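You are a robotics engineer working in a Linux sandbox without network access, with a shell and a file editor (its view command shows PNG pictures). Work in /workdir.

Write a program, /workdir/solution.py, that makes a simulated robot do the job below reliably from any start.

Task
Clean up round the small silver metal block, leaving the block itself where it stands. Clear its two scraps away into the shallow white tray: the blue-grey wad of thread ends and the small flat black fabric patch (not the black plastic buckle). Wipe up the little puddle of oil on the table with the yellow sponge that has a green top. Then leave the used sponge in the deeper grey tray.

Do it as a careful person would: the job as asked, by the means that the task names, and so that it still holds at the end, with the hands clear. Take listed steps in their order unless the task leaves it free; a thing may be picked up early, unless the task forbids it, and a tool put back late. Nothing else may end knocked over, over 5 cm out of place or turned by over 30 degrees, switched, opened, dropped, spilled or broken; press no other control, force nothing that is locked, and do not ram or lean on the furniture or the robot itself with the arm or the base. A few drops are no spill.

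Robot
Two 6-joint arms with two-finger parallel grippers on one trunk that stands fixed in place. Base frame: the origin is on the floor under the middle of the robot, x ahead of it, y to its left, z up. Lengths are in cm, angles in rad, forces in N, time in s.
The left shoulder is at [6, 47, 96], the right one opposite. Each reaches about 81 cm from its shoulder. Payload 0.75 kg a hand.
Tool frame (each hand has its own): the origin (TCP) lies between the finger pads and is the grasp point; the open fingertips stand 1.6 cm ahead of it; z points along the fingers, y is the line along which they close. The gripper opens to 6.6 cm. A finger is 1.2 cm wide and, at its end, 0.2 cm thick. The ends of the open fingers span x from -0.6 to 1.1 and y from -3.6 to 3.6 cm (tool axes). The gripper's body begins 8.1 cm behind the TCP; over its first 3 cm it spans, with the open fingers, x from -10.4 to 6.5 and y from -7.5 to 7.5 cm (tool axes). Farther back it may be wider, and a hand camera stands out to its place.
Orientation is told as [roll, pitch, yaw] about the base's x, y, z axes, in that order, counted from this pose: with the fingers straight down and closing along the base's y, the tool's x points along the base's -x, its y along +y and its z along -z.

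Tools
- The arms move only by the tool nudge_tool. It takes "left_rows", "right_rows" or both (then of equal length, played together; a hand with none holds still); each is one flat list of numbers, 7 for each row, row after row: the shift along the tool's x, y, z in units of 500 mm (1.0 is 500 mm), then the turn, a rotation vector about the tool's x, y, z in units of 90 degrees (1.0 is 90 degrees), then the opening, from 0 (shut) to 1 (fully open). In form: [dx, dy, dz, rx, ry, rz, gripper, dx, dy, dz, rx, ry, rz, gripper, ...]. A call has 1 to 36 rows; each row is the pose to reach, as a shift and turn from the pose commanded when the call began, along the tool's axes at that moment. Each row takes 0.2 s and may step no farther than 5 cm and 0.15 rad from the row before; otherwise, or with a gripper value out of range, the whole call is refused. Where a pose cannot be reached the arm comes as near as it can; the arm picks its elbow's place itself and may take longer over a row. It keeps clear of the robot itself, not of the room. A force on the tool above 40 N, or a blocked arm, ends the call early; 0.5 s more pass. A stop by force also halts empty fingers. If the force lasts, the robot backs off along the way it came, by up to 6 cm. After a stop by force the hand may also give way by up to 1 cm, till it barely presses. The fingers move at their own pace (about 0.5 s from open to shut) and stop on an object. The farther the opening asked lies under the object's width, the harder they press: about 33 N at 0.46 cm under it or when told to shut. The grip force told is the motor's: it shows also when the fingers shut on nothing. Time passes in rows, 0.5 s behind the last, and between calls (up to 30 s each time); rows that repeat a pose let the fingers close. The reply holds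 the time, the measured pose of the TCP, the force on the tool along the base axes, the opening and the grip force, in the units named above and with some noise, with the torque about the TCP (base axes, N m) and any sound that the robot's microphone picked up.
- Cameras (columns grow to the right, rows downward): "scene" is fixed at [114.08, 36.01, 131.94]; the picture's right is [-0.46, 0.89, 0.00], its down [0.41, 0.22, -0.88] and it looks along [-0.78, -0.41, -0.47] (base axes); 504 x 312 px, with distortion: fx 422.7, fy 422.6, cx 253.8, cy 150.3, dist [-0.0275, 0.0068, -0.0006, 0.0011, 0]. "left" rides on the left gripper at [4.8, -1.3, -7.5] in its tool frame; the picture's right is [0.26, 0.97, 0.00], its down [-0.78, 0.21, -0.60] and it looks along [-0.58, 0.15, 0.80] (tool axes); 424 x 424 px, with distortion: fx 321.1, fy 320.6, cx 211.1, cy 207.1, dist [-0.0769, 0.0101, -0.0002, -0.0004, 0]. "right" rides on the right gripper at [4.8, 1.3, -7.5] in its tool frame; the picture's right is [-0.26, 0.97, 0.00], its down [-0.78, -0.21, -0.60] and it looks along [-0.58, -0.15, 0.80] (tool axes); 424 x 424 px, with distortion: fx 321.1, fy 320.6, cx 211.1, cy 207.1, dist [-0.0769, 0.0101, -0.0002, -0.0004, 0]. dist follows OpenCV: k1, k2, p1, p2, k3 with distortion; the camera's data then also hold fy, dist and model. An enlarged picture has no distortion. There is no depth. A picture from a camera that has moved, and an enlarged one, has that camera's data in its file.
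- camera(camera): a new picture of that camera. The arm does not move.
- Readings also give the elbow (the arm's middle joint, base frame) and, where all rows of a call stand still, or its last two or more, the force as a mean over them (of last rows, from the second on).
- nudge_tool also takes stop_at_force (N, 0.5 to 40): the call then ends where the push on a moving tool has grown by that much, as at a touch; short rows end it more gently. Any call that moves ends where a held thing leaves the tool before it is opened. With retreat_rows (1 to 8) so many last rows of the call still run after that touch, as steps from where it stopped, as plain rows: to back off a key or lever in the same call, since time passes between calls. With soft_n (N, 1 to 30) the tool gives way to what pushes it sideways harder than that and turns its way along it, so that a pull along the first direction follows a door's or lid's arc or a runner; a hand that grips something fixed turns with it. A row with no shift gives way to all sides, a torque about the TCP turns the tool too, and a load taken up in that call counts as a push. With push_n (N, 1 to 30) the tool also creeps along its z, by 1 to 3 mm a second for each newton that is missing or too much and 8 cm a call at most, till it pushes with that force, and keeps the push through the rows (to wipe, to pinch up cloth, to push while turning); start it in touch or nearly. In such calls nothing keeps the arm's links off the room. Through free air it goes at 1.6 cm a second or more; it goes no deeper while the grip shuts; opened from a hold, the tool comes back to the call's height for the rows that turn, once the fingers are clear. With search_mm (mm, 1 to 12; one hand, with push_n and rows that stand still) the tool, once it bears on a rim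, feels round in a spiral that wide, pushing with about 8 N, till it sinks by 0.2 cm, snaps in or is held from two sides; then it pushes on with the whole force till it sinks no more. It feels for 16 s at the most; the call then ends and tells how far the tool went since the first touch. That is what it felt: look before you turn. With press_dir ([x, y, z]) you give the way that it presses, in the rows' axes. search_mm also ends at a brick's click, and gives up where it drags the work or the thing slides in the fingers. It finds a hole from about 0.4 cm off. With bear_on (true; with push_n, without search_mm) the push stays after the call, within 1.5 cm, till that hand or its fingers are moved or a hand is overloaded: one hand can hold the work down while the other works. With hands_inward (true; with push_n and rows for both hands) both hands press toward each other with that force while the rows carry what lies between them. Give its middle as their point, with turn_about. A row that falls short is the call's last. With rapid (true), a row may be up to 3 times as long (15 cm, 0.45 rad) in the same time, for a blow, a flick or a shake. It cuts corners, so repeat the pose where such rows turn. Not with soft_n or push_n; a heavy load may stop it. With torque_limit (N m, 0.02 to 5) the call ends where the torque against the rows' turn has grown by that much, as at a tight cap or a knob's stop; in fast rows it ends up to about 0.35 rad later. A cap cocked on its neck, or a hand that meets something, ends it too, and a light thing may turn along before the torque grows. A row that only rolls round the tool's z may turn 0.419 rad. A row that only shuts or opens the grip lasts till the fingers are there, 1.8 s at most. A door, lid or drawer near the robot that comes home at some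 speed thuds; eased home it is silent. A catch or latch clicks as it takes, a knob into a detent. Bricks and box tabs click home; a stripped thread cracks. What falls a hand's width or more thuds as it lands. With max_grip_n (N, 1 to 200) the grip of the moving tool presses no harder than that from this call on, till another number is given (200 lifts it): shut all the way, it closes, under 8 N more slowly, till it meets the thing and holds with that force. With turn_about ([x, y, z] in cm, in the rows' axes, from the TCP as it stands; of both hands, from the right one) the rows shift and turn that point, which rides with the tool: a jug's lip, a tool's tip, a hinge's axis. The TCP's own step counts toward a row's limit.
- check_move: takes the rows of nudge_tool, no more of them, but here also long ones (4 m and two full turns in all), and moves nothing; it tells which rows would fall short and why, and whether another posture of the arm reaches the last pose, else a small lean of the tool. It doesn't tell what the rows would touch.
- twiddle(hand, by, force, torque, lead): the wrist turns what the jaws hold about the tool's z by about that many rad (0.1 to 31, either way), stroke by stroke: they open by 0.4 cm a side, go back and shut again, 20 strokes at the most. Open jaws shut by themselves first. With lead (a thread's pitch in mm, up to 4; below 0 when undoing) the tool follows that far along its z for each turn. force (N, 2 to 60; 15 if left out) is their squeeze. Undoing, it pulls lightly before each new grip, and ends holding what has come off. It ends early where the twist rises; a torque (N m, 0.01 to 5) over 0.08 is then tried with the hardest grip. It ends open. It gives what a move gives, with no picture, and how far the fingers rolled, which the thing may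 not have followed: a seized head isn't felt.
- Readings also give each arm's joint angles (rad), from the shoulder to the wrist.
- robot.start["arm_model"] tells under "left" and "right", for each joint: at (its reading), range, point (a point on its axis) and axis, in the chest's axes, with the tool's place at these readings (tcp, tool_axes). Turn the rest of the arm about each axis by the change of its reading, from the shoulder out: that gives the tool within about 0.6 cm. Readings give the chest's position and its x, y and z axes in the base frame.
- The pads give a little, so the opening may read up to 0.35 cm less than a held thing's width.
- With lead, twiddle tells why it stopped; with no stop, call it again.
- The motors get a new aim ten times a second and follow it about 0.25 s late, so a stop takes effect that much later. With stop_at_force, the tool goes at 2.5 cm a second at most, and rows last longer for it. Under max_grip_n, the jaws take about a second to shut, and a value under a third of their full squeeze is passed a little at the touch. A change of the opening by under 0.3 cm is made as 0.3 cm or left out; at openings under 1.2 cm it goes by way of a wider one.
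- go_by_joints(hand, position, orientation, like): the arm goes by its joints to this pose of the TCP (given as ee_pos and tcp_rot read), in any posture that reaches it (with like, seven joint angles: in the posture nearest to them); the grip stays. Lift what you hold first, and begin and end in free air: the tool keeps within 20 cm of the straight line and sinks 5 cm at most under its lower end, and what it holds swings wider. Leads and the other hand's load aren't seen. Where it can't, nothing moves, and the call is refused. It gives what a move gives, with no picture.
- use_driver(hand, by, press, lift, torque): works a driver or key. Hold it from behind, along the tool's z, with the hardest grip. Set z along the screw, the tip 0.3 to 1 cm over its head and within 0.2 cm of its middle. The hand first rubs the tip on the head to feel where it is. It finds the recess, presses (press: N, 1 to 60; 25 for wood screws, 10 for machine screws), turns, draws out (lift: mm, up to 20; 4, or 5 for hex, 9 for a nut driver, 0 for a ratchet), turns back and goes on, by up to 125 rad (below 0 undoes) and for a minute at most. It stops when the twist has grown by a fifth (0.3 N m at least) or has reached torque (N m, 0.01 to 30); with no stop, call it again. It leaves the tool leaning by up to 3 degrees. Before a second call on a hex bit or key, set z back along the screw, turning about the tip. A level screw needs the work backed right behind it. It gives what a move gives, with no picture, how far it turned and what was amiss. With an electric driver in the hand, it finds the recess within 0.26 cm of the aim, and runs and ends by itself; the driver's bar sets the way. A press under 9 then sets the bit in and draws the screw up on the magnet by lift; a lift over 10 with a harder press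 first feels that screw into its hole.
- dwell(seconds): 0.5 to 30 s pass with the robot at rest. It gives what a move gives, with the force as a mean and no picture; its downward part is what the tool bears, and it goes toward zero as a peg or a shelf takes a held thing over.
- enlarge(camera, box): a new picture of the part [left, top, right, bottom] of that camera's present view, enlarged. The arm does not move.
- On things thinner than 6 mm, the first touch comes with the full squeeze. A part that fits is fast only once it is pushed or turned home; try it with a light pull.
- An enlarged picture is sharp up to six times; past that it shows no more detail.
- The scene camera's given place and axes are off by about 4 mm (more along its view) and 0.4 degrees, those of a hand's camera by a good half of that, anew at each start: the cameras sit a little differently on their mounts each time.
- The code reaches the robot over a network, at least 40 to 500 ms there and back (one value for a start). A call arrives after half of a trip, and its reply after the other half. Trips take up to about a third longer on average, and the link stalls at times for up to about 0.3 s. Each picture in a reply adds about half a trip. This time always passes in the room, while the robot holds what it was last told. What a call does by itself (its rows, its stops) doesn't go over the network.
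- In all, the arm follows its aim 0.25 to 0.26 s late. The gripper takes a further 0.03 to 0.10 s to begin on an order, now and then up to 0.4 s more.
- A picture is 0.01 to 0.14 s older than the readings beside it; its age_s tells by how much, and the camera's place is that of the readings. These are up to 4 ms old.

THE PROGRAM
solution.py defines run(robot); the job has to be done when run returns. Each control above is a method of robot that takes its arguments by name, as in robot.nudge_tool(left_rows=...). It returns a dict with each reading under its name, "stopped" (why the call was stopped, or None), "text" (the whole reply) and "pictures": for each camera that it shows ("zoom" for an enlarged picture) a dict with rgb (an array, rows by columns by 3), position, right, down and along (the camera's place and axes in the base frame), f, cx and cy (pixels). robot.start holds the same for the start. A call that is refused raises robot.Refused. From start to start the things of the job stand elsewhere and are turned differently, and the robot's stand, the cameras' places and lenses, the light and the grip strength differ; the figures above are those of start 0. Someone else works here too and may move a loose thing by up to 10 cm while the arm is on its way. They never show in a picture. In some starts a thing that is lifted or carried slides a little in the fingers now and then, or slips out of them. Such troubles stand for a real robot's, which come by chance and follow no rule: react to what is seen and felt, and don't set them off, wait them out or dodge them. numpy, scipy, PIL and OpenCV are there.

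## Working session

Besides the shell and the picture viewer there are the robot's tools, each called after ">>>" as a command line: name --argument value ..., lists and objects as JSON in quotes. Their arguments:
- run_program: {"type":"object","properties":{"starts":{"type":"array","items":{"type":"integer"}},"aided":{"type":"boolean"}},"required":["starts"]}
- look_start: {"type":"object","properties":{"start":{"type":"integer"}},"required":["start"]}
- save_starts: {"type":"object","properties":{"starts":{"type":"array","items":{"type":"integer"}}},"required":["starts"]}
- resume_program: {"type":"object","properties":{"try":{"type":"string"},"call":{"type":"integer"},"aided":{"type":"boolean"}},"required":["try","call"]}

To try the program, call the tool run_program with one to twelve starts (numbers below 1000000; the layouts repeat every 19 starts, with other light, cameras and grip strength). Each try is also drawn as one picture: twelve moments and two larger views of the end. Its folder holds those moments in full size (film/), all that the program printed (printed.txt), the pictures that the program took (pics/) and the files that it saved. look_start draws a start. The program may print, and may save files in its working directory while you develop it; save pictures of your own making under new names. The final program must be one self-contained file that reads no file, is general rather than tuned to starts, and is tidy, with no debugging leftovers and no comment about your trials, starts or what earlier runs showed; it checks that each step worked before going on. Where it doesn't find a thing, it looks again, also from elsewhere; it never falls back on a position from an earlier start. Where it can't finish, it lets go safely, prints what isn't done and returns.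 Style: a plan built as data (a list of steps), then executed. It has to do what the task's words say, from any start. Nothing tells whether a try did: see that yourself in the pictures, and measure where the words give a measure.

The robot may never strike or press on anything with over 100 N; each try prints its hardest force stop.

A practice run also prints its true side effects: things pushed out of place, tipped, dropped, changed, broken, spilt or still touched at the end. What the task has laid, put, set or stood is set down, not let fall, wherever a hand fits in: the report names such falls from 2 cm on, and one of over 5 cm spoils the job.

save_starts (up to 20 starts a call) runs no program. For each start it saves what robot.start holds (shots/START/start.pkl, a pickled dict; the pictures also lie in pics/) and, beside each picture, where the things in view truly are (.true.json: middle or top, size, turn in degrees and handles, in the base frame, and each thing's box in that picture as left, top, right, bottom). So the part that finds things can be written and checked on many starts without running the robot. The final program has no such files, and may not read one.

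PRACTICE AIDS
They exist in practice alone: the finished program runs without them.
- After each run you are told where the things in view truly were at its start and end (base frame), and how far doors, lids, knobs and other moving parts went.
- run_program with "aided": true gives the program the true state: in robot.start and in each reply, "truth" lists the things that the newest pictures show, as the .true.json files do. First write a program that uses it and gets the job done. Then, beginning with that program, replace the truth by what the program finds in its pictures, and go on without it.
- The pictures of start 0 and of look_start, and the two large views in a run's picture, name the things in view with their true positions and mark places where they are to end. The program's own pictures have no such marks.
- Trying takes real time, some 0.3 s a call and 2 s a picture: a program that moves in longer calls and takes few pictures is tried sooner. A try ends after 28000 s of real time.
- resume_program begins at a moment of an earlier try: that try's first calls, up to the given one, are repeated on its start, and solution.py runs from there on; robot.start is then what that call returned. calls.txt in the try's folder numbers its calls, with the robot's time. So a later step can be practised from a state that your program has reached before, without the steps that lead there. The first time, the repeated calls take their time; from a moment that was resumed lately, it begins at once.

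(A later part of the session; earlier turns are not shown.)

View /workdir/pics/a.png

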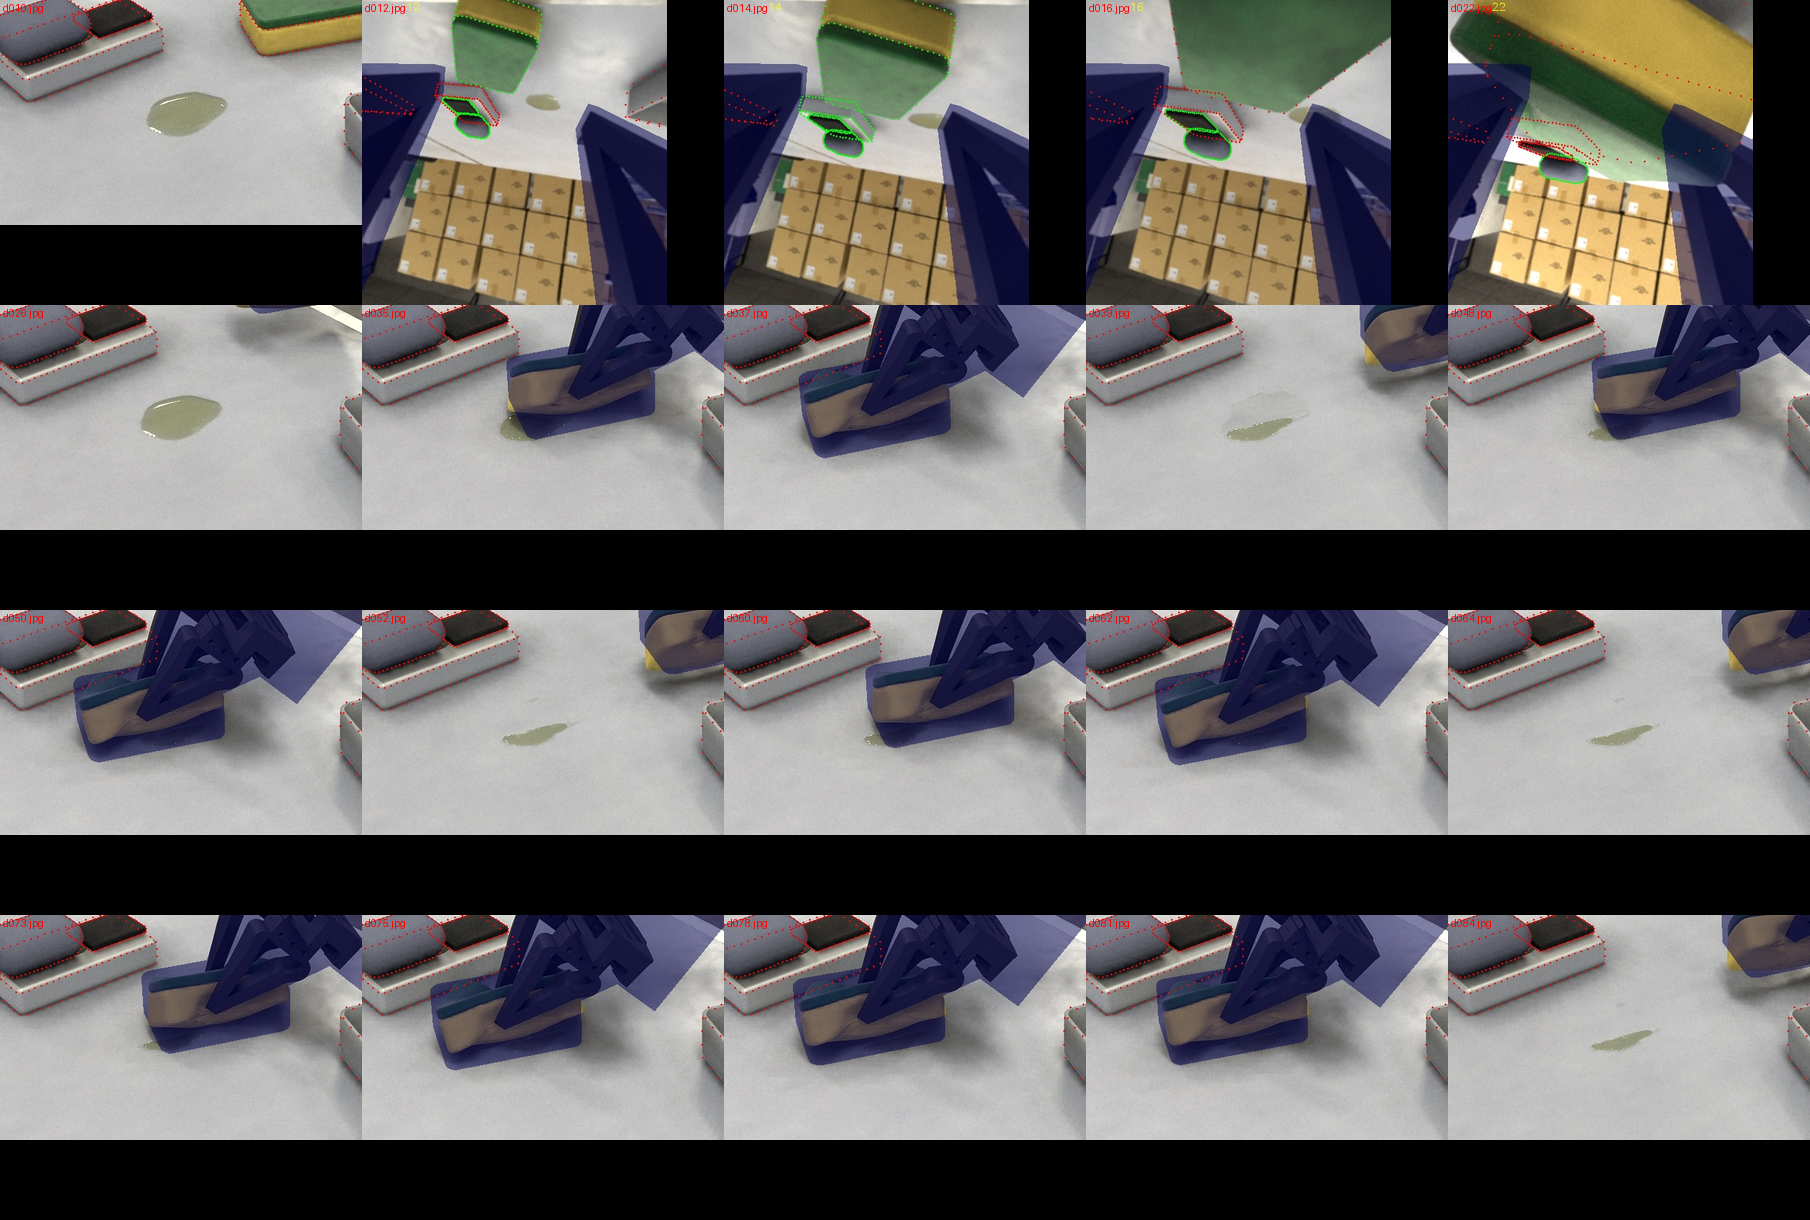

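```bash
cd /workdir; ls; ls dev src runs; wc -l src/*.py; cat src/a_head.py src/b_things.py src/c_shot.py
```

```text
dev
pics
runs
shots
solution.py
src
start0
dev:
D.pkl
base.py
build.sh
e1.py
e2.py
e3.py
err_003_start0.pkl
err_003_start7.pkl
fit0.py
geo.py
lib.py
sheet.py
t1.py
t10.py
t11.py
t12.py
t13.py
t14.py
t15.py
t16.py
t17.py
t18.py
t19.py
t2.py
t20.py
t3.py
t4.py
t5.py
t6.py
t7.py
t8.py
t9.py
wrap.py
x1.py
x2.py

runs:
002_start0
003_start0
003_start7
004_start7
006_start2
007_start2

src:
a_head.py
b_things.py
c_shot.py
d_kin.py
e_world.py
f_eyes.py
g_arm.py
h_choose.py
i_job.py
   76 src/a_head.py
   67 src/b_things.py
  201 src/c_shot.py
   68 src/d_kin.py
  172 src/e_world.py
  138 src/f_eyes.py
  128 src/g_arm.py
  117 src/h_choose.py
   81 src/i_job.py
 1048 total
"""Clear two scraps off a metal block, wipe up a puddle of oil and put the sponge away.

The things are found by fitting their outlines in the pictures.  One Kalman filter holds their places
together with the errors of the cameras and of the arms' readings, so that every look through a hand's
camera also tells where that hand truly is.  Lengths are in cm and angles in rad, in the base frame.
"""
from collections import namedtuple

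import cv2
import numpy as np
from scipy.spatial.transform import Rotation

DEG = np.pi / 180
UP = np.array([0.0, 0.0, 1.0])
TABLE = 80.0                                # height of the table top
WORK_AREA = ((38.0, 82.0), (-52.0, 48.0))   # the part of it that is searched, in x and y
TRAY_FLOOR = 0.3
OPEN = 6.6                                  # widest opening of a gripper


class Trouble(Exception):
    """A step did not work out."""


# ---------------------------------------------------------------- geometry

def turn(rotvec):
    return Rotation.from_rotvec(rotvec).as_matrix()


def turn_between(start, end):
    return Rotation.from_matrix(end @ start.T).as_rotvec()


def wrap(angle, period=2 * np.pi):
    return (angle + period / 2) % period - period / 2


def heading(angle):
    return np.array([np.cos(angle), np.sin(angle), 0.0])


def skew(v):
    return np.cross(np.eye(3), v)


def ring(length, width, radius, z):
    """Points round a rectangle with rounded corners."""
    points = []
    for k, (sx, sy) in enumerate([(1, 1), (-1, 1), (-1, -1), (1, -1)]):
        for angle in np.linspace(k, k + 1, 5) * np.pi / 2:
            points.append([sx * (length / 2 - radius), sy * (width / 2 - radius), z] + radius * heading(angle))
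    return np.array(points)


def slab(length, width, bottom, top, radius, bevel):
    """Points on a box with rounded corners and edges."""
    rings = []
    for angle in np.linspace(0, np.pi / 2, 5):
        inset, rise = bevel * (1 - np.cos(angle)), bevel * (1 - np.sin(angle))
        rings += [ring(length - 2 * inset, width - 2 * inset, max(radius - inset, 0.01), z)
                  for z in (bottom + rise, top - rise)]
    return np.vstack(rings)


def placed(points, pose):
    """A thing's own points in the base frame; a pose is x, y, height of the underside, yaw."""
    return points @ turn(pose[3] * UP).T + pose[:3]


def outside(points, pose, size):
    """How far points lie outside the footprint of a thing; below zero inside it."""
    local = np.abs(((np.asarray(points)[..., :3] - pose[:3]) @ turn(pose[3] * UP))[..., :2]) - np.array(size[:2]) / 2
    return np.linalg.norm(np.maximum(local, 0), axis=-1) + np.minimum(local.max(-1), 0)


# ---------------------------------------------------------------- how the things look

# Ranges of log brightness, log red/green and log blue/green, each counted from the table's.
COLOURS = {
    'white': ((-0.35, 0.50), (0.01, 0.08), (-0.16, -0.05)),
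    'grey': ((-0.90, -0.12), (-0.02, 0.03), (-0.07, 0.00)),
    'silver': ((-0.60, 0.25), (-0.02, 0.05), (-0.10, -0.01)),
    'black': ((-4.00, -1.00), (-0.05, 0.06), (-0.12, 0.03)),
    'blue': ((-1.50, -0.30), (-0.07, 0.01), (0.07, 0.30)),
    'green': ((-1.60, -0.10), (-0.70, -0.14), (-0.70, -0.14)),
    'yellow': ((-1.30, -0.10), (0.05, 0.25), (-1.30, -0.42)),
    'oil': ((-0.55, -0.02), (-0.04, 0.05), (-0.36, -0.12)),
}
COLOUR_SLACK = (0.1, 0.02, 0.02)
PALE = ('white', 'grey', 'silver')

# An edge is the outline of some points, inside which a mix of red, green and blue is higher than outside.
# Its side is +1 where only the part facing the camera shows, -1 for the far part and 0 for all of it.
Edge = namedtuple('Edge', 'points mix side')
Kind = namedtuple('Kind', 'size body edges colour spots hidden_by slack')
BRIGHT, DARK, DULL = (1.5, 1.0, 0.0), (-1.5, -1.0, 0.0), (2.0, 0.0, -3.2)


def solid(size, radius, bevel, mix, colour, hidden_by, slack):
    body = slab(size[0], size[1], 0, size[2], radius, bevel)
    spots = ring(size[0] * 0.6, size[1] * 0.6, size[1] * 0.25, size[2])
    return Kind(size, body, [Edge(body, mix, 0)], colour, spots, hidden_by, slack)


def tray(size, mix, colour):
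    kind = solid(size, 1.0, 0.2, mix, colour, ('black', 'blue', 'green', 'yellow'), 0.12)
    rim = [Edge(ring(size[0] - 0.15, size[1] - 0.15, 1.0, size[2] - 0.1), BRIGHT, 1),
           Edge(ring(size[0] - 0.7, size[1] - 0.7, 0.7, size[2] - 0.1), DARK, -1)]
    return kind._replace(edges=rim + kind.edges)


def sponge():
    kind = solid((9.5, 6.5, 3.2), 0.8, 0.2, (0.0, 2.0, -2.6), 'green', (), 0.05)
    return kind._replace(edges=kind.edges + [Edge(slab(9.5, 6.5, 2.35, 3.2, 0.8, 0.2), (-2.6, 2.0, 0.0), 1)])


def block():
    kind = solid((12.0, 7.0, 2.2), 0.4, 0.3, DULL, 'silver', ('black', 'blue', 'green'), 0.12)
    return kind._replace(edges=kind.edges + [Edge(ring(11.9, 6.9, 0.3, 2.0), BRIGHT, 1)], spots=ring(11, 6, 0.3, 2.2))


KINDS = {
    'sponge': sponge(),
    'block': block(),
    'white tray': tray((19.0, 15.0, 1.8), (8.0, 0.0, -6.5), 'white'),
    'grey tray': tray((16.0, 13.0, 3.5), DULL, 'grey'),
    'wad': solid((7.0, 5.0, 3.0), 1.5, 1.33, (-0.8, -0.8, 0.0), 'blue', (), 0.08),
    'patch': solid((5.0, 4.0, 0.6), 0.2, 0.2, (-0.3, -0.3, -0.3), 'black', ('blue',), 0.04),
}
SQUEEZED_WAD = solid((7.0, 4.9, 3.0), 0.3, 0.25, (-0.8, -0.8, 0.0), 'blue', (), 0.15)

# The outline of an open finger, and convex parts that wrap the hand, in the tool frame.
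FINGER = np.array([(0.9, 3.31, 1.72), (-0.07, 3.26, 1.61), (2.42, 5.91, -5.22), (-2.24, 3.81, -4.99)])
FINGERS = Kind(None, FINGER, [Edge(FINGER * [1, side, 1], (-0.3, -0.3, -0.3), 0) for side in (1, -1)],
               'black', None, (), 0.03)
FINGER_COVER = np.array([(x, y, 1.9) for x in (-0.25, 1.1) for y in (3.15, 3.6)]
                        + [(x, y, -6.5) for x in (-3.0, 2.8) for y in (3.3, 7.0)])
HAND_COVER = np.array([(x, y, z) for x, y, z in
                       [(4, 8, -7), (4, -8, -7), (-3, 8, -7), (-3, -8, -7), (7, 3, -7), (7, -3, -7),
                        (-11, 3, -9), (-11, -3, -9), (5, 5, -23), (5, -5, -23), (-7, 5, -23), (-7, -5, -23)]], float)


# ---------------------------------------------------------------- pictures

# What a fit tells: the thing's shift and turn from a pose, their covariance, and how much of it matched.
Sighting = namedtuple('Sighting', 'pose offset covariance quality seen')


class Shot:
    """An undistorted picture, with its colours counted from the table's, seen from a given place."""

    def __init__(self, picture, camera, position, axes, robot_parts, things):
        self.camera, self.position, self.axes = camera, position, axes
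        self.focal = np.array([picture['f'], picture.get('fy', picture['f'])])
        self.centre = np.array([picture['cx'], picture['cy']])
        rgb = picture['rgb']
        if 'dist' in picture:
            lens = np.array([[self.focal[0], 0, self.centre[0]], [0, self.focal[1], self.centre[1]], [0, 0, 1]])
            rgb = cv2.undistort(rgb, lens, np.array(picture['dist'], float))
        self.height, self.width = rgb.shape[:2]
        self.hidden = self.covered(robot_parts)
        rgb = rgb.astype(np.float32)
        smooth = cv2.GaussianBlur(rgb, (0, 0), 1.0) + 8
        table = self.table_colour(smooth, self.hidden | self.covered(things))
        self.rgb = rgb / (table - 8)
        log = np.log(smooth / table)
        self.tones = np.dstack([log.mean(2), log[..., 0] - log[..., 1], log[..., 2] - log[..., 1]])
        self.maps = {}

    def table_colour(self, rgb, taken):
        """The table is the bluest of the bright things in the work area."""
        area = self.covered([np.array([[x, y, TABLE] for x in np.linspace(*WORK_AREA[0], 30)
                                       for y in np.linspace(*WORK_AREA[1], 60)])]) > taken
        pixels = rgb[area] if area.sum() > 500 else rgb.reshape(-1, 3)
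        pixels = pixels[pixels[:, 1] > 0.65 * np.percentile(pixels[:, 1], 90)]
        blueness = pixels[:, 2] / pixels[:, 0]
        return np.median(pixels[blueness >= np.percentile(blueness, 60)], axis=0)

    def depth(self, points):
        return (points - self.position) @ self.axes[:, 2]

    def project(self, points):
        local = (points - self.position) @ self.axes
        return self.centre + self.focal * local[..., :2] / np.maximum(local[..., 2:], 0.3)

    def scale(self, point):
        """Pixels per cm at a point."""
        return self.focal[0] / max(self.depth(point), 3.0)

    def covered(self, bodies):
        """Mask of convex bodies, each given by its points."""
        mask = np.zeros((self.height, self.width), np.uint8)
        for points in bodies:
            points = points[self.depth(points) > 0.5]
            if len(points) > 2:
                corners = np.clip(self.project(points), -2e4, 2e4).round().astype(np.int32)
                cv2.fillConvexPoly(mask, cv2.convexHull(corners), 1)
        return mask

    def likeness(self, colour):
        if colour not in self.maps:
            low, high = np.array(COLOURS[colour], np.float32).T
            excess = (self.tones - np.clip(self.tones, low, high)) / np.float32(COLOUR_SLACK)
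            self.maps[colour] = np.exp(-0.5 * (excess ** 2).sum(2))
        return self.maps[colour]

    def feature(self, mix, blur):
        key = (mix, round(blur, 1))
        if key not in self.maps:
            self.maps[key] = cv2.GaussianBlur(self.rgb @ np.float32(mix), (0, 0), key[1])
        return self.maps[key]

    def clear(self, kind):
        """Mask of where neither the robot nor other things stand in the way of a kind of thing."""
        if kind.hidden_by not in self.maps:
            blocked = self.hidden.copy()
            for colour in kind.hidden_by:
                blocked |= cv2.morphologyEx(np.uint8(self.likeness(colour) > 0.6), cv2.MORPH_OPEN, np.ones((3, 3)))
            clear = 1 - cv2.dilate(blocked, np.ones((5, 5))).astype(np.float32)
            clear[:3] = clear[-3:] = clear[:, :3] = clear[:, -3:] = 0
            self.maps[kind.hidden_by] = clear
        return self.maps[kind.hidden_by]

    @staticmethod
    def sample(image, pixels):
        flat = np.float32(pixels).reshape(-1, pixels.shape[-2], 2)
        return cv2.remap(image, flat, None, cv2.INTER_LINEAR).reshape(pixels.shape[:-1])

    def outline(self, points, side, count):
        """Evenly spread points on the outline of a convex body, with their outward normals in the picture."""
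        pixels = self.project(points)
        order = cv2.convexHull(np.float32(pixels), returnPoints=False)[:, 0]
        order = np.append(order, order[0])
        steps = np.diff(pixels[order], axis=0)
        lengths = np.linalg.norm(steps, axis=1) + 1e-9
        ends = np.cumsum(lengths)
        at = (np.arange(count) + 0.5) / count * ends[-1]
        part = np.searchsorted(ends, at)
        rest = (ends[part] - at) / lengths[part]
        first, second = points[order[part]], points[order[part + 1]]
        share = rest * self.depth(second) / (rest * self.depth(second) + (1 - rest) * self.depth(first))
        spots = second + share[:, None] * (first - second)
        normals = steps[part, ::-1] * [1, -1] / lengths[part, None]
        keep = self.depth(spots) > 2.0
        if side:
            outward = np.cross(second - first, UP)
            outward *= np.sign(np.sum(outward * (spots - points.mean(0)), 1))[:, None]
            view = (self.position - spots) / np.linalg.norm(self.position - spots, axis=1)[:, None]
            keep &= side * np.sum(outward * view, 1) > 0.08 * np.linalg.norm(outward, axis=1)
        return spots[keep], normals[keep]

    def share_in_view(self, kind, pose):
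        body = placed(kind.body, pose)
        if self.depth(body).min() < 1.0:
            return 0.0
        return self.sample(self.clear(kind), self.project(self.outline(body, 0, 48)[0][None])).sum() / 48

    def colour_share(self, kind, pixels):
        weight = self.sample(self.clear(kind), pixels)
        return (weight * self.sample(self.likeness(kind.colour), pixels)).sum(1) / (weight.sum(1) + 1)

    def search(self, kind, centre, plane, radius, step, yaws):
        """The best score (about 0 to 1) and pose of a thing, on a grid of places in a plane through a centre."""
        line = np.arange(-round(radius / step), round(radius / step) + 1) * step
        shifts = np.stack(np.meshgrid(line, line), -1).reshape(-1, 1, 2) @ plane
        gap = float(np.clip(0.4 * step * self.scale(centre), 1.2, 8.0))
        best = (-1.0, np.append(centre, yaws[0]))
        for yaw in yaws:
            pose = np.append(centre, yaw)
            if self.depth(placed(kind.body, pose)).min() < 2.0:
                continue
            matched, seen, total = 0.0, 0.0, 0
            for edge in kind.edges:
                spots, normals = self.outline(placed(edge.points, pose), edge.side, 48)
                if len(spots):
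                    pixels = self.project(spots + shifts)
                    image, weight = self.feature(edge.mix, 0.6 * gap), self.sample(self.clear(kind), pixels)
                    rise = self.sample(image, pixels - gap * normals) - self.sample(image, pixels + gap * normals)
                    matched += (weight * np.tanh(rise / 0.25)).sum(1)
                    seen += weight.sum(1)
                    total += len(spots)
            within = self.colour_share(kind, self.project(placed(kind.spots, pose) + shifts))
            score = matched / (0.7 * seen + 0.3 * total + 1e-6) * (0.25 + 0.75 * within)
            if kind.colour not in PALE:
                spots, normals = self.outline(placed(kind.body, pose), 0, 24)
                score *= 1 - 0.8 * self.colour_share(kind, self.project(spots + shifts) + self.scale(centre) * normals)
            if score.max() > best[0]:
                best = (score.max(), pose + np.append(shifts[score.argmax()], 0))
        return best

    def edge_points(self, kind, position, axes, reach):
        """Points of a thing's edges, their normals and where the picture shows each; also the share in view."""
        found, total, seen = [], 0, 0
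        along = np.arange(-reach - 1.5, reach + 1.6, 0.5)
        for edge in kind.edges:
            spots, normals = self.outline(edge.points @ axes.T + position, edge.side, 120)
            total += len(spots)
            if len(spots):
                keep = self.sample(self.clear(kind), self.project(spots)) > 0.9
                spots, normals = spots[keep], normals[keep]
            if not len(spots):
                continue
            seen += len(spots)
            pixels = self.project(spots)
            profile = self.sample(self.feature(edge.mix, 0.8), pixels[:, None] + along[:, None] * normals[:, None])
            rise = profile[:, :-4] - profile[:, 4:]
            peak = np.argmax(rise * np.exp(-0.5 * (along[2:-2] / reach) ** 2), 1).clip(1, rise.shape[1] - 2)
            before, top, after = (rise[np.arange(len(spots)), peak + k] for k in (-1, 0, 1))
            fine = np.clip(0.5 * (before - after) / np.minimum(before - 2 * top + after, -1e-6), -1, 1)
            shown = pixels + (along[2:-2][peak] + 0.5 * fine)[:, None] * normals
            found.append(np.hstack([spots, normals, shown])[top > 0.08])
        found = np.vstack(found + [np.zeros((0, 7))])
        return found[:, :3], found[:, 3:5], found[:, 5:], seen, total

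    def fit(self, kind, pose):
        """Fit a thing's edges in all six degrees of freedom, starting from a pose."""
        scale = self.scale(pose[:3])
        noise = np.hypot(0.4, kind.slack * scale)
        prior = np.diag(1 / np.array([3, 3, 1.0, 3 * DEG, 3 * DEG, 20 * DEG]) ** 2)
        offset = np.zeros(6)
        for span in (0.7, 0.6, 0.45, 0.3, 0.3, 0.2, 0.15, 0.15):
            reach = max(2.0, span * scale)
            position, axes = pose[:3] + offset[:3], turn(offset[3:]) @ turn(pose[3] * UP)
            spots, normals, shown, seen, total = self.edge_points(kind, position, axes, reach)
            if len(spots) < 12:
                return None
            pixels = self.project(spots)
            miss = np.sum((shown - pixels) * normals, 1)
            slope = np.stack([np.sum((self.project(spots + 0.01 * d) - pixels) * normals, 1) / 0.01
                              for d in np.eye(3)], 1)
            slope = np.hstack([slope, np.cross(spots - position, slope)])
            change = np.zeros(6)
            for _ in range(4):
                rest = miss - slope @ change
                weight = 1 / (1 + (rest / max(noise, 0.3 * reach)) ** 2) * 16 / total / noise ** 2
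                information = slope.T @ (weight[:, None] * slope)
                change = np.linalg.solve(information + prior, slope.T @ (weight * miss) - prior @ offset)
            offset = offset + change
        covariance = np.linalg.inv(information + 0.02 * prior)
        offset = covariance @ (information + prior) @ offset
        return Sighting(pose, offset, covariance, np.sum(np.abs(rest) < 2 * noise) / seen, seen / total)
```

```bash
cd /workdir; cat src/d_kin.py src/e_world.py
```

```text
# ---------------------------------------------------------------- kinematics

SHOULDERS = {'left': np.array([6.0, 47.0, 96.0]), 'right': np.array([6.0, -47.0, 96.0])}
UPPER_ARM, FOREARM, HAND = 30.594, 30.0, 20.0


def about_y(angle):
    c, s = np.cos(angle), np.sin(angle)
    return np.array([[c, 0, s], [0, 1, 0], [-s, 0, c]])


def about_z(angle):
    c, s = np.cos(angle), np.sin(angle)
    return np.array([[c, -s, 0], [s, c, 0], [0, 0, 1]])


def leaning(azimuth, tilt):
    """Tool axes with the fingers closing level and pointing down, but leaning out toward an azimuth."""
    return about_z(azimuth) @ about_y(np.pi - tilt)


def elbow_and_wrist(hand, joints):
    plane = about_z(joints[0])
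    elbow = SHOULDERS[hand] + UPPER_ARM * plane @ about_y(joints[1])[:, 2]
    return elbow, elbow + FOREARM * plane @ about_y(joints[1] + joints[2])[:, 2]


def forward(hand, joints):
    """Tool position and axes for the joints: swing, shoulder, elbow, forearm roll, wrist bend and spin."""
    swing, shoulder, elbow, roll, bend, spin = joints
    axes = about_z(swing) @ about_y(shoulder + elbow) @ about_z(roll) @ about_y(bend) @ about_z(spin)
    return elbow_and_wrist(hand, joints)[1] + HAND * axes[:, 2], axes


def inverse(hand, position, axes):
    """The joints for a tool pose, with the elbow up; a pose out of reach gives a straight arm."""
    wrist = position - HAND * axes[:, 2] - SHOULDERS[hand]
    reach, slope = np.linalg.norm(wrist), np.arctan2(np.hypot(wrist[0], wrist[1]), wrist[2])
    swing = np.arctan2(wrist[1], wrist[0])
    shoulder = slope - np.arccos(min(1, (UPPER_ARM ** 2 + reach ** 2 - FOREARM ** 2) / (2 * UPPER_ARM * reach)))
    forearm = slope + np.arccos(min(1, (FOREARM ** 2 + reach ** 2 - UPPER_ARM ** 2) / (2 * FOREARM * reach)))
    rest = (about_z(swing) @ about_y(forearm)).T @ axes
    return np.array([swing, shoulder, forearm - shoulder, np.arctan2(rest[1, 2], rest[0, 2]),
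                     np.arccos(np.clip(rest[2, 2], -1, 1)), np.arctan2(rest[2, 1], -rest[2, 0])])


def strain(joints):
    """How awkward a posture is: below 1 it is clear of a straight arm, a straight wrist and the joints' ends."""
    _, shoulder, elbow, roll, bend, spin = joints
    return max(0.0, (0.85 - elbow) / 0.5, (elbow - 2.4) / 0.35, (0.65 - bend) / 0.4, (bend - 1.8) / 0.25,
               (abs(roll) - 1.8) / 0.7, (abs(spin) - 2.3) / 0.5, (shoulder - 1.2) / 0.17)


def read_pose(reply, hand):
    axes = Rotation.from_euler('xyz', reply[hand + '_tcp_rot']).as_matrix() @ about_y(np.pi)
    return np.array(reply[hand + '_ee_pos'], float), axes


def picture_pose(picture):
    axes = Rotation.from_matrix(np.column_stack([picture['right'], picture['down'], picture['along']]))
    return np.array(picture['position'], float), axes.as_matrix()


def displaced(pose, error):
    """A position and axes after a shift and a turn."""
    return pose[0] + error[:3], turn(error[3:]) @ pose[1]


# ---------------------------------------------------------------- what is known

SCENE_ERROR = np.array([0.5] * 3 + [0.4 * DEG] * 3)
MOUNT_ERROR = np.array([0.22] * 3 + [0.25 * DEG] * 3)
JOINT_ERROR = np.array([1.2, 1.5, 1.8, 2.0, 2.2, 2.5]) * DEG
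DRIFT_ERROR = np.array([0.3] * 3 + [0.5 * DEG] * 3)     # what the joints' errors leave unexplained
DRIFT_LENGTH = 60.0                                     # travel over which the drift changes
FIT_ERROR = np.array([0.03] * 3 + [0.3 * DEG] * 3)
SURPRISE = 30.0                                         # squared Mahalanobis distance that is not believed


class World:
    """A Kalman filter over the poses of the things and the errors of the cameras and the arms."""

    def __init__(self, start):
        self.mean, self.covariance, self.slots = np.zeros(0), np.zeros((0, 0)), {}
        self.kinds = dict(KINDS)
        self.lying = set()
        self.held = {}
        self.joints, self.opening = {}, {}
        self.mounts = {'scene': picture_pose(start['pictures']['scene'])}
        self.reset('scene', 0, SCENE_ERROR)
        for hand in SHOULDERS:
            (tool, tool_axes), (lens, lens_axes) = read_pose(start, hand), picture_pose(start['pictures'][hand])
            self.mounts[hand] = (lens - tool) @ tool_axes, tool_axes.T @ lens_axes
            self.joints[hand] = inverse(hand, tool, tool_axes)
            self.reset(hand + ' mount', 0, MOUNT_ERROR)
            self.reset(hand + ' joints', 0, JOINT_ERROR)
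            self.reset(hand + ' drift', 0, DRIFT_ERROR)
        self.note(start)

    def __getitem__(self, name):
        return self.mean[self.slots[name]]

    def reset(self, name, value, spread):
        if name not in self.slots:
            self.slots[name] = len(self.mean) + np.arange(len(spread))
            self.mean = np.pad(self.mean, (0, len(spread)))
            self.covariance = np.pad(self.covariance, (0, len(spread)))
        slots = self.slots[name]
        self.mean[slots] = value
        self.covariance[slots] = self.covariance[:, slots] = 0
        self.loosen(name, spread)

    def loosen(self, name, spread):
        self.covariance[self.slots[name], self.slots[name]] += np.square(spread)

    def lay(self, name, pose, spread, height_spread=0.04):
        """Note that a thing lies about at a pose."""
        self.reset(name, pose, [spread, spread, height_spread, min(0.15 * spread, 0.5)])
        self.lying.add(name)

    def note(self, reply):
        """Take in the readings after a move."""
        for hand in SHOULDERS:
            before, now = forward(hand, self.joints[hand]), read_pose(reply, hand)
            travel = np.linalg.norm(now[0] - before[0]) + HAND * np.linalg.norm(turn_between(before[1], now[1]))
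            kept, slots = np.exp(-travel / DRIFT_LENGTH), self.slots[hand + ' drift']
            self.mean[slots] *= kept
            self.covariance[slots] *= kept
            self.covariance[:, slots] *= kept
            self.loosen(hand + ' drift', DRIFT_ERROR * np.sqrt(1 - kept ** 2))
            self.joints[hand], self.opening[hand] = inverse(hand, *now), reply[hand + '_grip_width']

    def tool(self, hand, joints=None):
        """Where a tool truly is, at the present readings or at others."""
        joints = self.joints[hand] if joints is None else joints
        return displaced(forward(hand, joints + self[hand + ' joints']), self[hand + ' drift'])

    def joints_for(self, hand, position, axes):
        """The readings at which a tool truly has a pose."""
        return inverse(hand, *displaced((position, axes), -self[hand + ' drift'])) - self[hand + ' joints']

    def lens(self, camera):
        if camera == 'scene':
            return displaced(self.mounts[camera], self[camera])
        (tool, tool_axes), (lens, axes) = self.tool(camera), displaced(self.mounts[camera], self[camera + ' mount'])
        return tool + tool_axes @ lens, tool_axes @ axes

    def body(self, name):
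        return placed(self.kinds[name].body, self[name])

    def robot_parts(self, camera):
        """Convex bodies that wrap the arms and what they hold."""
        parts, cube = [], slab(9, 9, -4.5, 4.5, 2, 2)
        for hand in SHOULDERS:
            position, axes = self.tool(hand)
            finger = FINGER_COVER - [0, (OPEN - self.opening[hand]) / 2, 0]
            own = [finger, finger * [1, -1, 1]] + ([self.held[hand]] if hand in self.held else [])
            if hand != camera:
                elbow, wrist = elbow_and_wrist(hand, self.joints[hand])
                parts += [np.vstack([cube + elbow, cube + end]) for end in (wrist, SHOULDERS[hand])]
                own.append(HAND_COVER)
            parts += [points @ axes.T + position for points in own]
        return parts

    def support(self, point, but=None):
        """Height of the surface on which a thing at a point would lie."""
        for name, height in (('block', KINDS['block'].size[2]), ('white tray', TRAY_FLOOR), ('grey tray', TRAY_FLOOR)):
            if name != but and name in self.lying and outside(point, self[name], KINDS[name].size) < 0:
                return TABLE + height
        return TABLE

    def ground(self, points, margin, but=()):
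        """Height of the tallest thing within a margin of each of some points."""
        heights = np.full(points.shape[:-1], TABLE)
        for name in self.lying - set(but):
            pose, size = self[name], self.kinds[name].size
            away = outside(points, pose, size)
            top = np.where(away < -0.6 - margin, TRAY_FLOOR, size[2]) if 'tray' in name else size[2]
            heights = np.where(away < margin, np.maximum(heights, pose[2] + top), heights)
        return heights

    def linearised(self, predict, names):
        value = predict()
        slope = np.zeros((len(value), len(self.mean)))
        for slot in np.concatenate([self.slots[name] for name in names]):
            self.mean[slot] += 1e-5
            slope[:, slot] = (predict() - value) / 1e-5
            self.mean[slot] -= 1e-5
        return value, slope

    def update(self, predict, names, measured, noise):
        """Take in a measurement, unless it is too surprising."""
        prior = self.mean.copy()
        for _ in range(2):
            value, slope = self.linearised(predict, names)
            news = measured - value - slope @ (prior - self.mean)
            spread = slope @ self.covariance @ slope.T + noise
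            gain = np.linalg.solve(spread, slope @ self.covariance).T
            self.mean = prior + gain @ news
        if news @ np.linalg.solve(spread, news) > SURPRISE:
            self.mean = prior
            return False
        self.covariance -= gain @ spread @ gain.T
        return True

    def seeming(self, shot, name, pose):
        """A function that tells how far from a pose a thing should seem in a shot, and the states it rests on."""
        def predict():
            (lens, axes), thing = self.lens(shot.camera), self[name]
            seen = shot.axes @ axes.T
            return np.append(shot.position + seen @ (thing[:3] - lens) - pose[:3],
                             turn_between(about_z(pose[3]), seen @ about_z(thing[3])))
        errors = [''] if shot.camera == 'scene' else [' mount', ' joints', ' drift']
        return predict, [name] + [shot.camera + error for error in errors]

    def doubt(self, shot, name):
        """Covariance of where a thing should seem to be in a shot."""
        slope = self.linearised(*self.seeming(shot, name, self[name]))[1]
        return slope @ self.covariance @ slope.T

    def observe(self, shot, name, sighting):
        believed = self.update(*self.seeming(shot, name, sighting.pose), sighting.offset,
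                               sighting.covariance + np.diag(FIT_ERROR ** 2))
        shot.position, shot.axes = self.lens(shot.camera)
        return believed

    def calibrate_mount(self, hand, picture):
        """Learn how a hand's camera sits from where it sees its own open fingers."""
        shot = Shot(picture, hand, *self.lens(hand), [], [])
        shot.position, shot.axes = self.mounts[hand]
        sighting = shot.fit(FINGERS, np.zeros(4))
        if sighting is None or sighting.quality < 0.6:
            return False

        def predict():
            lens, axes = displaced(self.mounts[hand], self[hand + ' mount'])
            return np.append(shot.position - shot.axes @ axes.T @ lens, turn_between(axes, shot.axes))
        return self.update(predict, [hand + ' mount'], sighting.offset, sighting.covariance)
```

```bash
cd /workdir; cat src/f_eyes.py src/g_arm.py
```

```text
# ---------------------------------------------------------------- looking

LEVEL = np.eye(3)[:2]
SCRAPS = ('wad', 'patch')
OIL_GRID = 0.15


class Eyes:
    """Takes pictures, finds things in them and keeps the world up to date."""

    def __init__(self, robot, world):
        self.robot, self.world = robot, world

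    def shot(self, camera, picture):
        world = self.world
        return Shot(picture, camera, *world.lens(camera), world.robot_parts(camera),
                    [world.body(name) for name in world.lying])

    def take(self, camera):
        return self.shot(camera, self.robot.camera(camera=camera)['pictures'][camera])

    def zoom(self, point, radius):
        """An enlarged picture of the scene round a point."""
        whole = self.shot('scene', self.robot.start['pictures']['scene'])
        size = np.array([whole.width, whole.height])
        half = size * min(0.5, max(radius * whole.scale(point) / whole.width, 0.09))
        middle = np.clip(whole.project(point), half, size - half)
        box = [int(value) for value in np.append(middle - half, middle + half)]
        return self.shot('scene', self.robot.enlarge(camera='scene', box=box)['pictures']['zoom'])

    def match(self, shot, name, score, pose):
        """The sighting that a search's result leads to, if it is a good one."""
        sighting = shot.fit(self.world.kinds[name], pose) if score > 0.25 else None
        return sighting if sighting and sighting.quality > 0.55 and sighting.seen > 0.3 else None

    def track(self, shot, name):
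        """Whether a shot shows a thing about where it is thought to be."""
        world = self.world
        kind, pose = world.kinds[name], world[name]
        if shot.share_in_view(kind, pose) < 0.35:
            return False
        across = np.linalg.svd((pose[:3] - shot.position)[None])[2][1:]
        doubt = world.doubt(shot, name)
        radius = np.clip(3 * np.sqrt(np.linalg.eigvalsh(across @ doubt[:3, :3] @ across.T)[-1]), 1.0, 8.0)
        turns = np.arange(1, 2 + min(int(np.sqrt(doubt[5, 5]) / (2.5 * DEG)), 10)) * 6 * DEG
        yaws = pose[3] + np.concatenate([[0], turns, -turns])
        sighting = self.match(shot, name, *shot.search(kind, pose[:3], across, radius, max(0.25, radius / 14), yaws))
        if sighting is None:
            return False
        world.loosen(name, [0.03, 0.03, 0, 0.2 * DEG])
        if world.observe(shot, name, sighting):
            return True
        world.loosen(name, [1.0, 1.0, 0.05, 10 * DEG])
        return world.observe(shot, name, sighting)

    def review(self, shot, last=None):
        """The names of the things that a shot shows in their places."""
        names = sorted((name for name in KINDS if name in self.world.lying), key=lambda name: name == last)
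        return [name for name in names if self.track(shot, name)]

    def candidates(self, shot, name, centre, radius):
        """Scores and poses of the places round a centre where a shot may show a thing, the best first."""
        world, kind, found = self.world, self.world.kinds[name], []
        tile = 14.0 if shot.camera == 'scene' else 7.0
        line = np.arange(-np.ceil(radius / tile - 0.5), np.ceil(radius / tile - 0.5) + 1) * tile
        yaws = np.arange(0, 180, 15 if kind.size[0] < 9 else 7.5) * DEG
        (near, far), (right, left) = WORK_AREA
        for middle in (np.array([centre[0] + x, centre[1] + y, TABLE]) for x in line for y in line):
            if not (near - 3 < middle[0] < far + 3 and right - 3 < middle[1] < left + 3):
                continue
            if shot.covered([middle + slab(tile, tile, 0, 1, 0.1, 0.1)]).any():
                score, pose = shot.search(kind, middle, LEVEL, tile / 2, 0.7, yaws)
                pose = self.rested(shot, name, pose)
                if not any(other != name and name not in SCRAPS + ('sponge',) and other not in SCRAPS + ('sponge',)
                           and outside(pose, world[other], KINDS[other].size) < 2 for other in world.lying):
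                    found.append((score, pose))
        return sorted(found, key=lambda candidate: -candidate[0])

    def rested(self, shot, name, pose):
        """A pose on the table, moved along the line of sight onto whatever stands in that line."""
        if name in SCRAPS + ('sponge',):
            middle = pose[:3] + self.world.kinds[name].size[2] / 2 * UP
            sight = (shot.position - middle) / (shot.position - middle)[2]
            for height in (KINDS['block'].size[2], TRAY_FLOOR):
                if self.world.support(pose[:3] + height * sight) >= TABLE + height:
                    return pose + np.append(height * sight, 0)
        return pose

    def adopt(self, shot, name, pose):
        """Whether a shot shows a thing near a new pose, which then replaces what was known of it."""
        kind = self.world.kinds[name]
        pose = shot.search(kind, pose[:3], LEVEL, 3.0, 0.4, np.arange(0, 180, 6) * DEG)[1]
        yaws = pose[3] + np.arange(-4, 5, 2) * DEG
        sighting = self.match(shot, name, *shot.search(kind, pose[:3], LEVEL, 0.8, 0.2, yaws))
        if sighting is None:
            return False
        self.world.lay(name, sighting.pose, 4.0)
        if not self.world.observe(shot, name, sighting):
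            self.world.lying.discard(name)
        return name in self.world.lying

    def find(self, name, shot, centre, radius):
        """Look for a thing round a centre in a whole picture, and make sure of it in a close one."""
        for score, pose in self.candidates(shot, name, centre, radius)[:3]:
            if score > 0.3:
                close = self.zoom(pose[:3], 8 + self.world.kinds[name].size[0] / 2) if shot.camera == 'scene' else shot
                if self.adopt(close, name, pose):
                    return True
        return False

    def find_block(self, shot):
        """The block is what looks most like it and has the two scraps on it or close by."""
        scraps = [self.candidates(shot, name, MIDDLE, 48) for name in SCRAPS]

        def rating(candidate):
            return candidate[0] + sum(max(score * np.exp(-(np.linalg.norm(pose[:2] - candidate[1][:2]) / 15) ** 2)
                                          for score, pose in found) for found in scraps)
        pose = max(self.candidates(shot, 'block', MIDDLE, 48), key=rating)[1]
        close = self.zoom(pose[:3], 16)
        if not self.adopt(close, 'block', pose):
            raise Trouble('the block was not found')
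        for name in SCRAPS:
            if not self.adopt(close, name, self.candidates(close, name, pose, 14)[0][1]):
                raise Trouble(f'the {name} was not found')

    def oil(self, shot, centre, radius):
        """Points of the largest oily patch of table round a centre, and the share of that area that is in view."""
        line = np.arange(-radius, radius + 0.01, OIL_GRID)
        grid = np.stack(np.meshgrid(centre[0] + line, centre[1] + line, [TABLE]), -1)[:, :, 0]
        things = [placed(self.world.kinds[name].body * [1.1, 1.1, 1.05], self.world[name]) for name in self.world.lying]
        pixels = shot.project(grid)
        in_view = shot.sample(np.float32(1 - (shot.hidden | shot.covered(things))), pixels) > 0.9
        oily = np.uint8(in_view & (shot.sample(shot.likeness('oil'), pixels) > 0.5))
        count, labels = cv2.connectedComponents(cv2.morphologyEx(oily, cv2.MORPH_OPEN, np.ones((2, 2))))
        weights = np.bincount(labels.ravel(), np.minimum(shot.sample(shot.tones[..., 2].copy(), pixels), 0).ravel() ** 4)
        return grid[labels == (1 + np.argmax(weights[1:]) if count > 1 else -1)], in_view.mean()


# ---------------------------------------------------------------- moving

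PLAY = np.array([1.5, 19.0, 7.0, 1.5, 2.5, 2.0]) / 1000    # how far friction lets each joint trail its command
MOST_ROWS, LONGEST_ROW, WIDEST_ROW = 36, 4.5, 0.13


def sag(joints):
    """What has to be added to a command to make up for the arm's weight."""
    return np.array([0, 0.009 - 0.031 * np.sin(joints[1]), 0, 0, 0, 0])


def hand_points(position, axes, opening):
    """The corners of a hand that can meet things on the table; the first four are the fingertips."""
    y = opening / 2
    half = np.array([(1.1, y + 0.3, 1.6), (-0.6, y + 0.3, 1.6), (1.5, y + 1.0, -0.5), (1.9, y + 1.8, -2.5),
                     (2.5, y + 2.7, -5.5), (3.5, 7.5, -8.1), (3.5, 4.5, -8.1), (6.5, 3.3, -6.5), (6.5, 1.1, -6.5),
                     (6.5, 2.0, -9.0), (4.0, 2.0, -13.0), (-10.4, 3.0, -8.1)])
    return np.stack([half, half * [1, -1, 1]], 1).reshape(-1, 3) @ axes.T + position


def poses_between(start, end, step):
    """Evenly spaced tool poses on the straight way from one to another."""
    shift, rotation = end[0] - start[0], turn_between(start[1], end[1])
    count = int(np.ceil(max(np.linalg.norm(shift) / step, np.linalg.norm(rotation) / 0.1, 0.5)))
    return [displaced(start, np.append(shift, rotation) * k / count) for k in range(1, count + 1)]


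class Arm:
    """Moves one tool to true poses, allowing for the errors of its readings and the friction of its joints."""

    def __init__(self, robot, world, hand):
        self.robot, self.world, self.hand = robot, world, hand
        self.lead = np.zeros(6)     # how far the command lies ahead of the readings
        self.grip = 1.0

    @property
    def pose(self):
        return self.world.tool(self.hand)

    @property
    def opening(self):
        return self.world.opening[self.hand]

    def send(self, rows, **options):
        reply = self.robot.nudge_tool(**{self.hand + '_rows': [float(value) for row in rows for value in row]},
                                      **options)
        self.world.note(reply)
        mishap = reply['stopped'] or next((key for key in reply if 'out of reach' in key), None)
        if mishap:
            self.lead = np.zeros(6)
            raise Trouble(f'the {self.hand} arm was stopped: {mishap}')

    def drive(self, path, touching=False):
        """Run through postures; while touching, what holds the joints back is not taken for friction."""
        before = self.world.joints[self.hand]
        aims, turned, lead = [before + self.lead + sag(before)], before, np.clip(self.lead, -2 * PLAY, 2 * PLAY)
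        for joints in path:
            way, moves = np.sign(joints - turned), np.abs(joints - turned) > 1.5e-3
            lead, turned = np.where(moves, way * np.maximum(way * lead, PLAY), lead), np.where(moves, joints, turned)
            aims.append(joints + lead + sag(joints))
        poses = [forward(self.hand, aims[0])]
        for aim in aims[1:]:
            poses += poses_between(poses[-1], forward(self.hand, aim), LONGEST_ROW)
        poses.append(poses[-1])
        for first in range(0, len(poses) - 1, MOST_ROWS):
            origin, axes = poses[first]
            self.send([[*(pose[0] - origin) @ axes / 50, *turn_between(axes, pose[1]) @ axes / (np.pi / 2), self.grip]
                       for pose in poses[first + 1:first + 1 + MOST_ROWS]])
        after = self.world.joints[self.hand]
        self.lead = aims[-1] - after - sag(after)
        if not touching:
            far = (after - before) * np.sign(lead) > 0.03
            self.lead = np.where(far, np.sign(lead) * PLAY, np.clip(self.lead, -1.5 * PLAY, 1.5 * PLAY))

    def line(self, *poses, step=2.0, touching=False):
        """Move the tool on straight lines through poses."""
        corners = [self.pose, *poses]
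        path = [self.world.joints_for(self.hand, *pose)
                for start, end in zip(corners, corners[1:]) for pose in poses_between(start, end, step)]
        if max(map(strain, path)) > max(1.25, strain(self.world.joints[self.hand])):
            raise Trouble(f'the {self.hand} arm cannot follow a straight way there')
        self.drive(path, touching)

    def settle(self, position, axes, tolerance, step=1.0):
        """Move the tool to a pose in free air, and correct it until it is there."""
        for _ in range(6):
            self.line((position, axes), step=step)
            if np.linalg.norm(self.pose[0] - position) < tolerance:
                return

    def centre(self, position, axes, tolerance):
        """Correct the tool's place along the line on which the fingers close, and nothing else."""
        for _ in range(5):
            miss = (position - self.pose[0]) @ axes[:, 1]
            if abs(miss) < tolerance:
                return
            self.line((self.pose[0] + miss * axes[:, 1], self.pose[1]))

    def lower(self, position, axes, tolerance=0.15):
        """Bring the tool straight down to a pose; returns how far above it the tool was held up."""
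        for _ in range(8):
            height = self.pose[0][2] - position[2]
            if height < tolerance:
                break
            self.line((position + max(0.0, height - 1.2) * UP, axes), step=0.5, touching=True)
            if height - (self.pose[0][2] - position[2]) < 0.2 * min(height, 1.2) and self.lead[1] > 1.7 * PLAY[1]:
                break
        return self.pose[0][2] - position[2]

    def travel(self, position, axes):
        """Swing the empty hand to a pose by its joints, no lower than it starts or ends."""
        def lowest(joints):
            return hand_points(*self.world.tool(self.hand, joints), OPEN)[:, 2].min()

        start, end = self.world.joints[self.hand], self.world.joints_for(self.hand, position, axes)
        floor = min(lowest(start), lowest(end))
        path = np.linspace(start, end, 2 + int(np.max(np.abs(end - start) * [2, 2, 1.5, 1, 1, 1]) / 0.09))[1:]
        for joints in path:
            for _ in range(2):
                reach = np.linalg.norm((forward(self.hand, joints)[0] - SHOULDERS[self.hand])[:2])
                joints[1] -= max(0.0, floor - lowest(joints)) / reach
        self.drive(path)

    def set_grip(self, opening, force=200):
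        self.grip = opening / OPEN
        self.send([[0, 0, 0, 0, 0, 0, self.grip]] * 3, max_grip_n=force)
```

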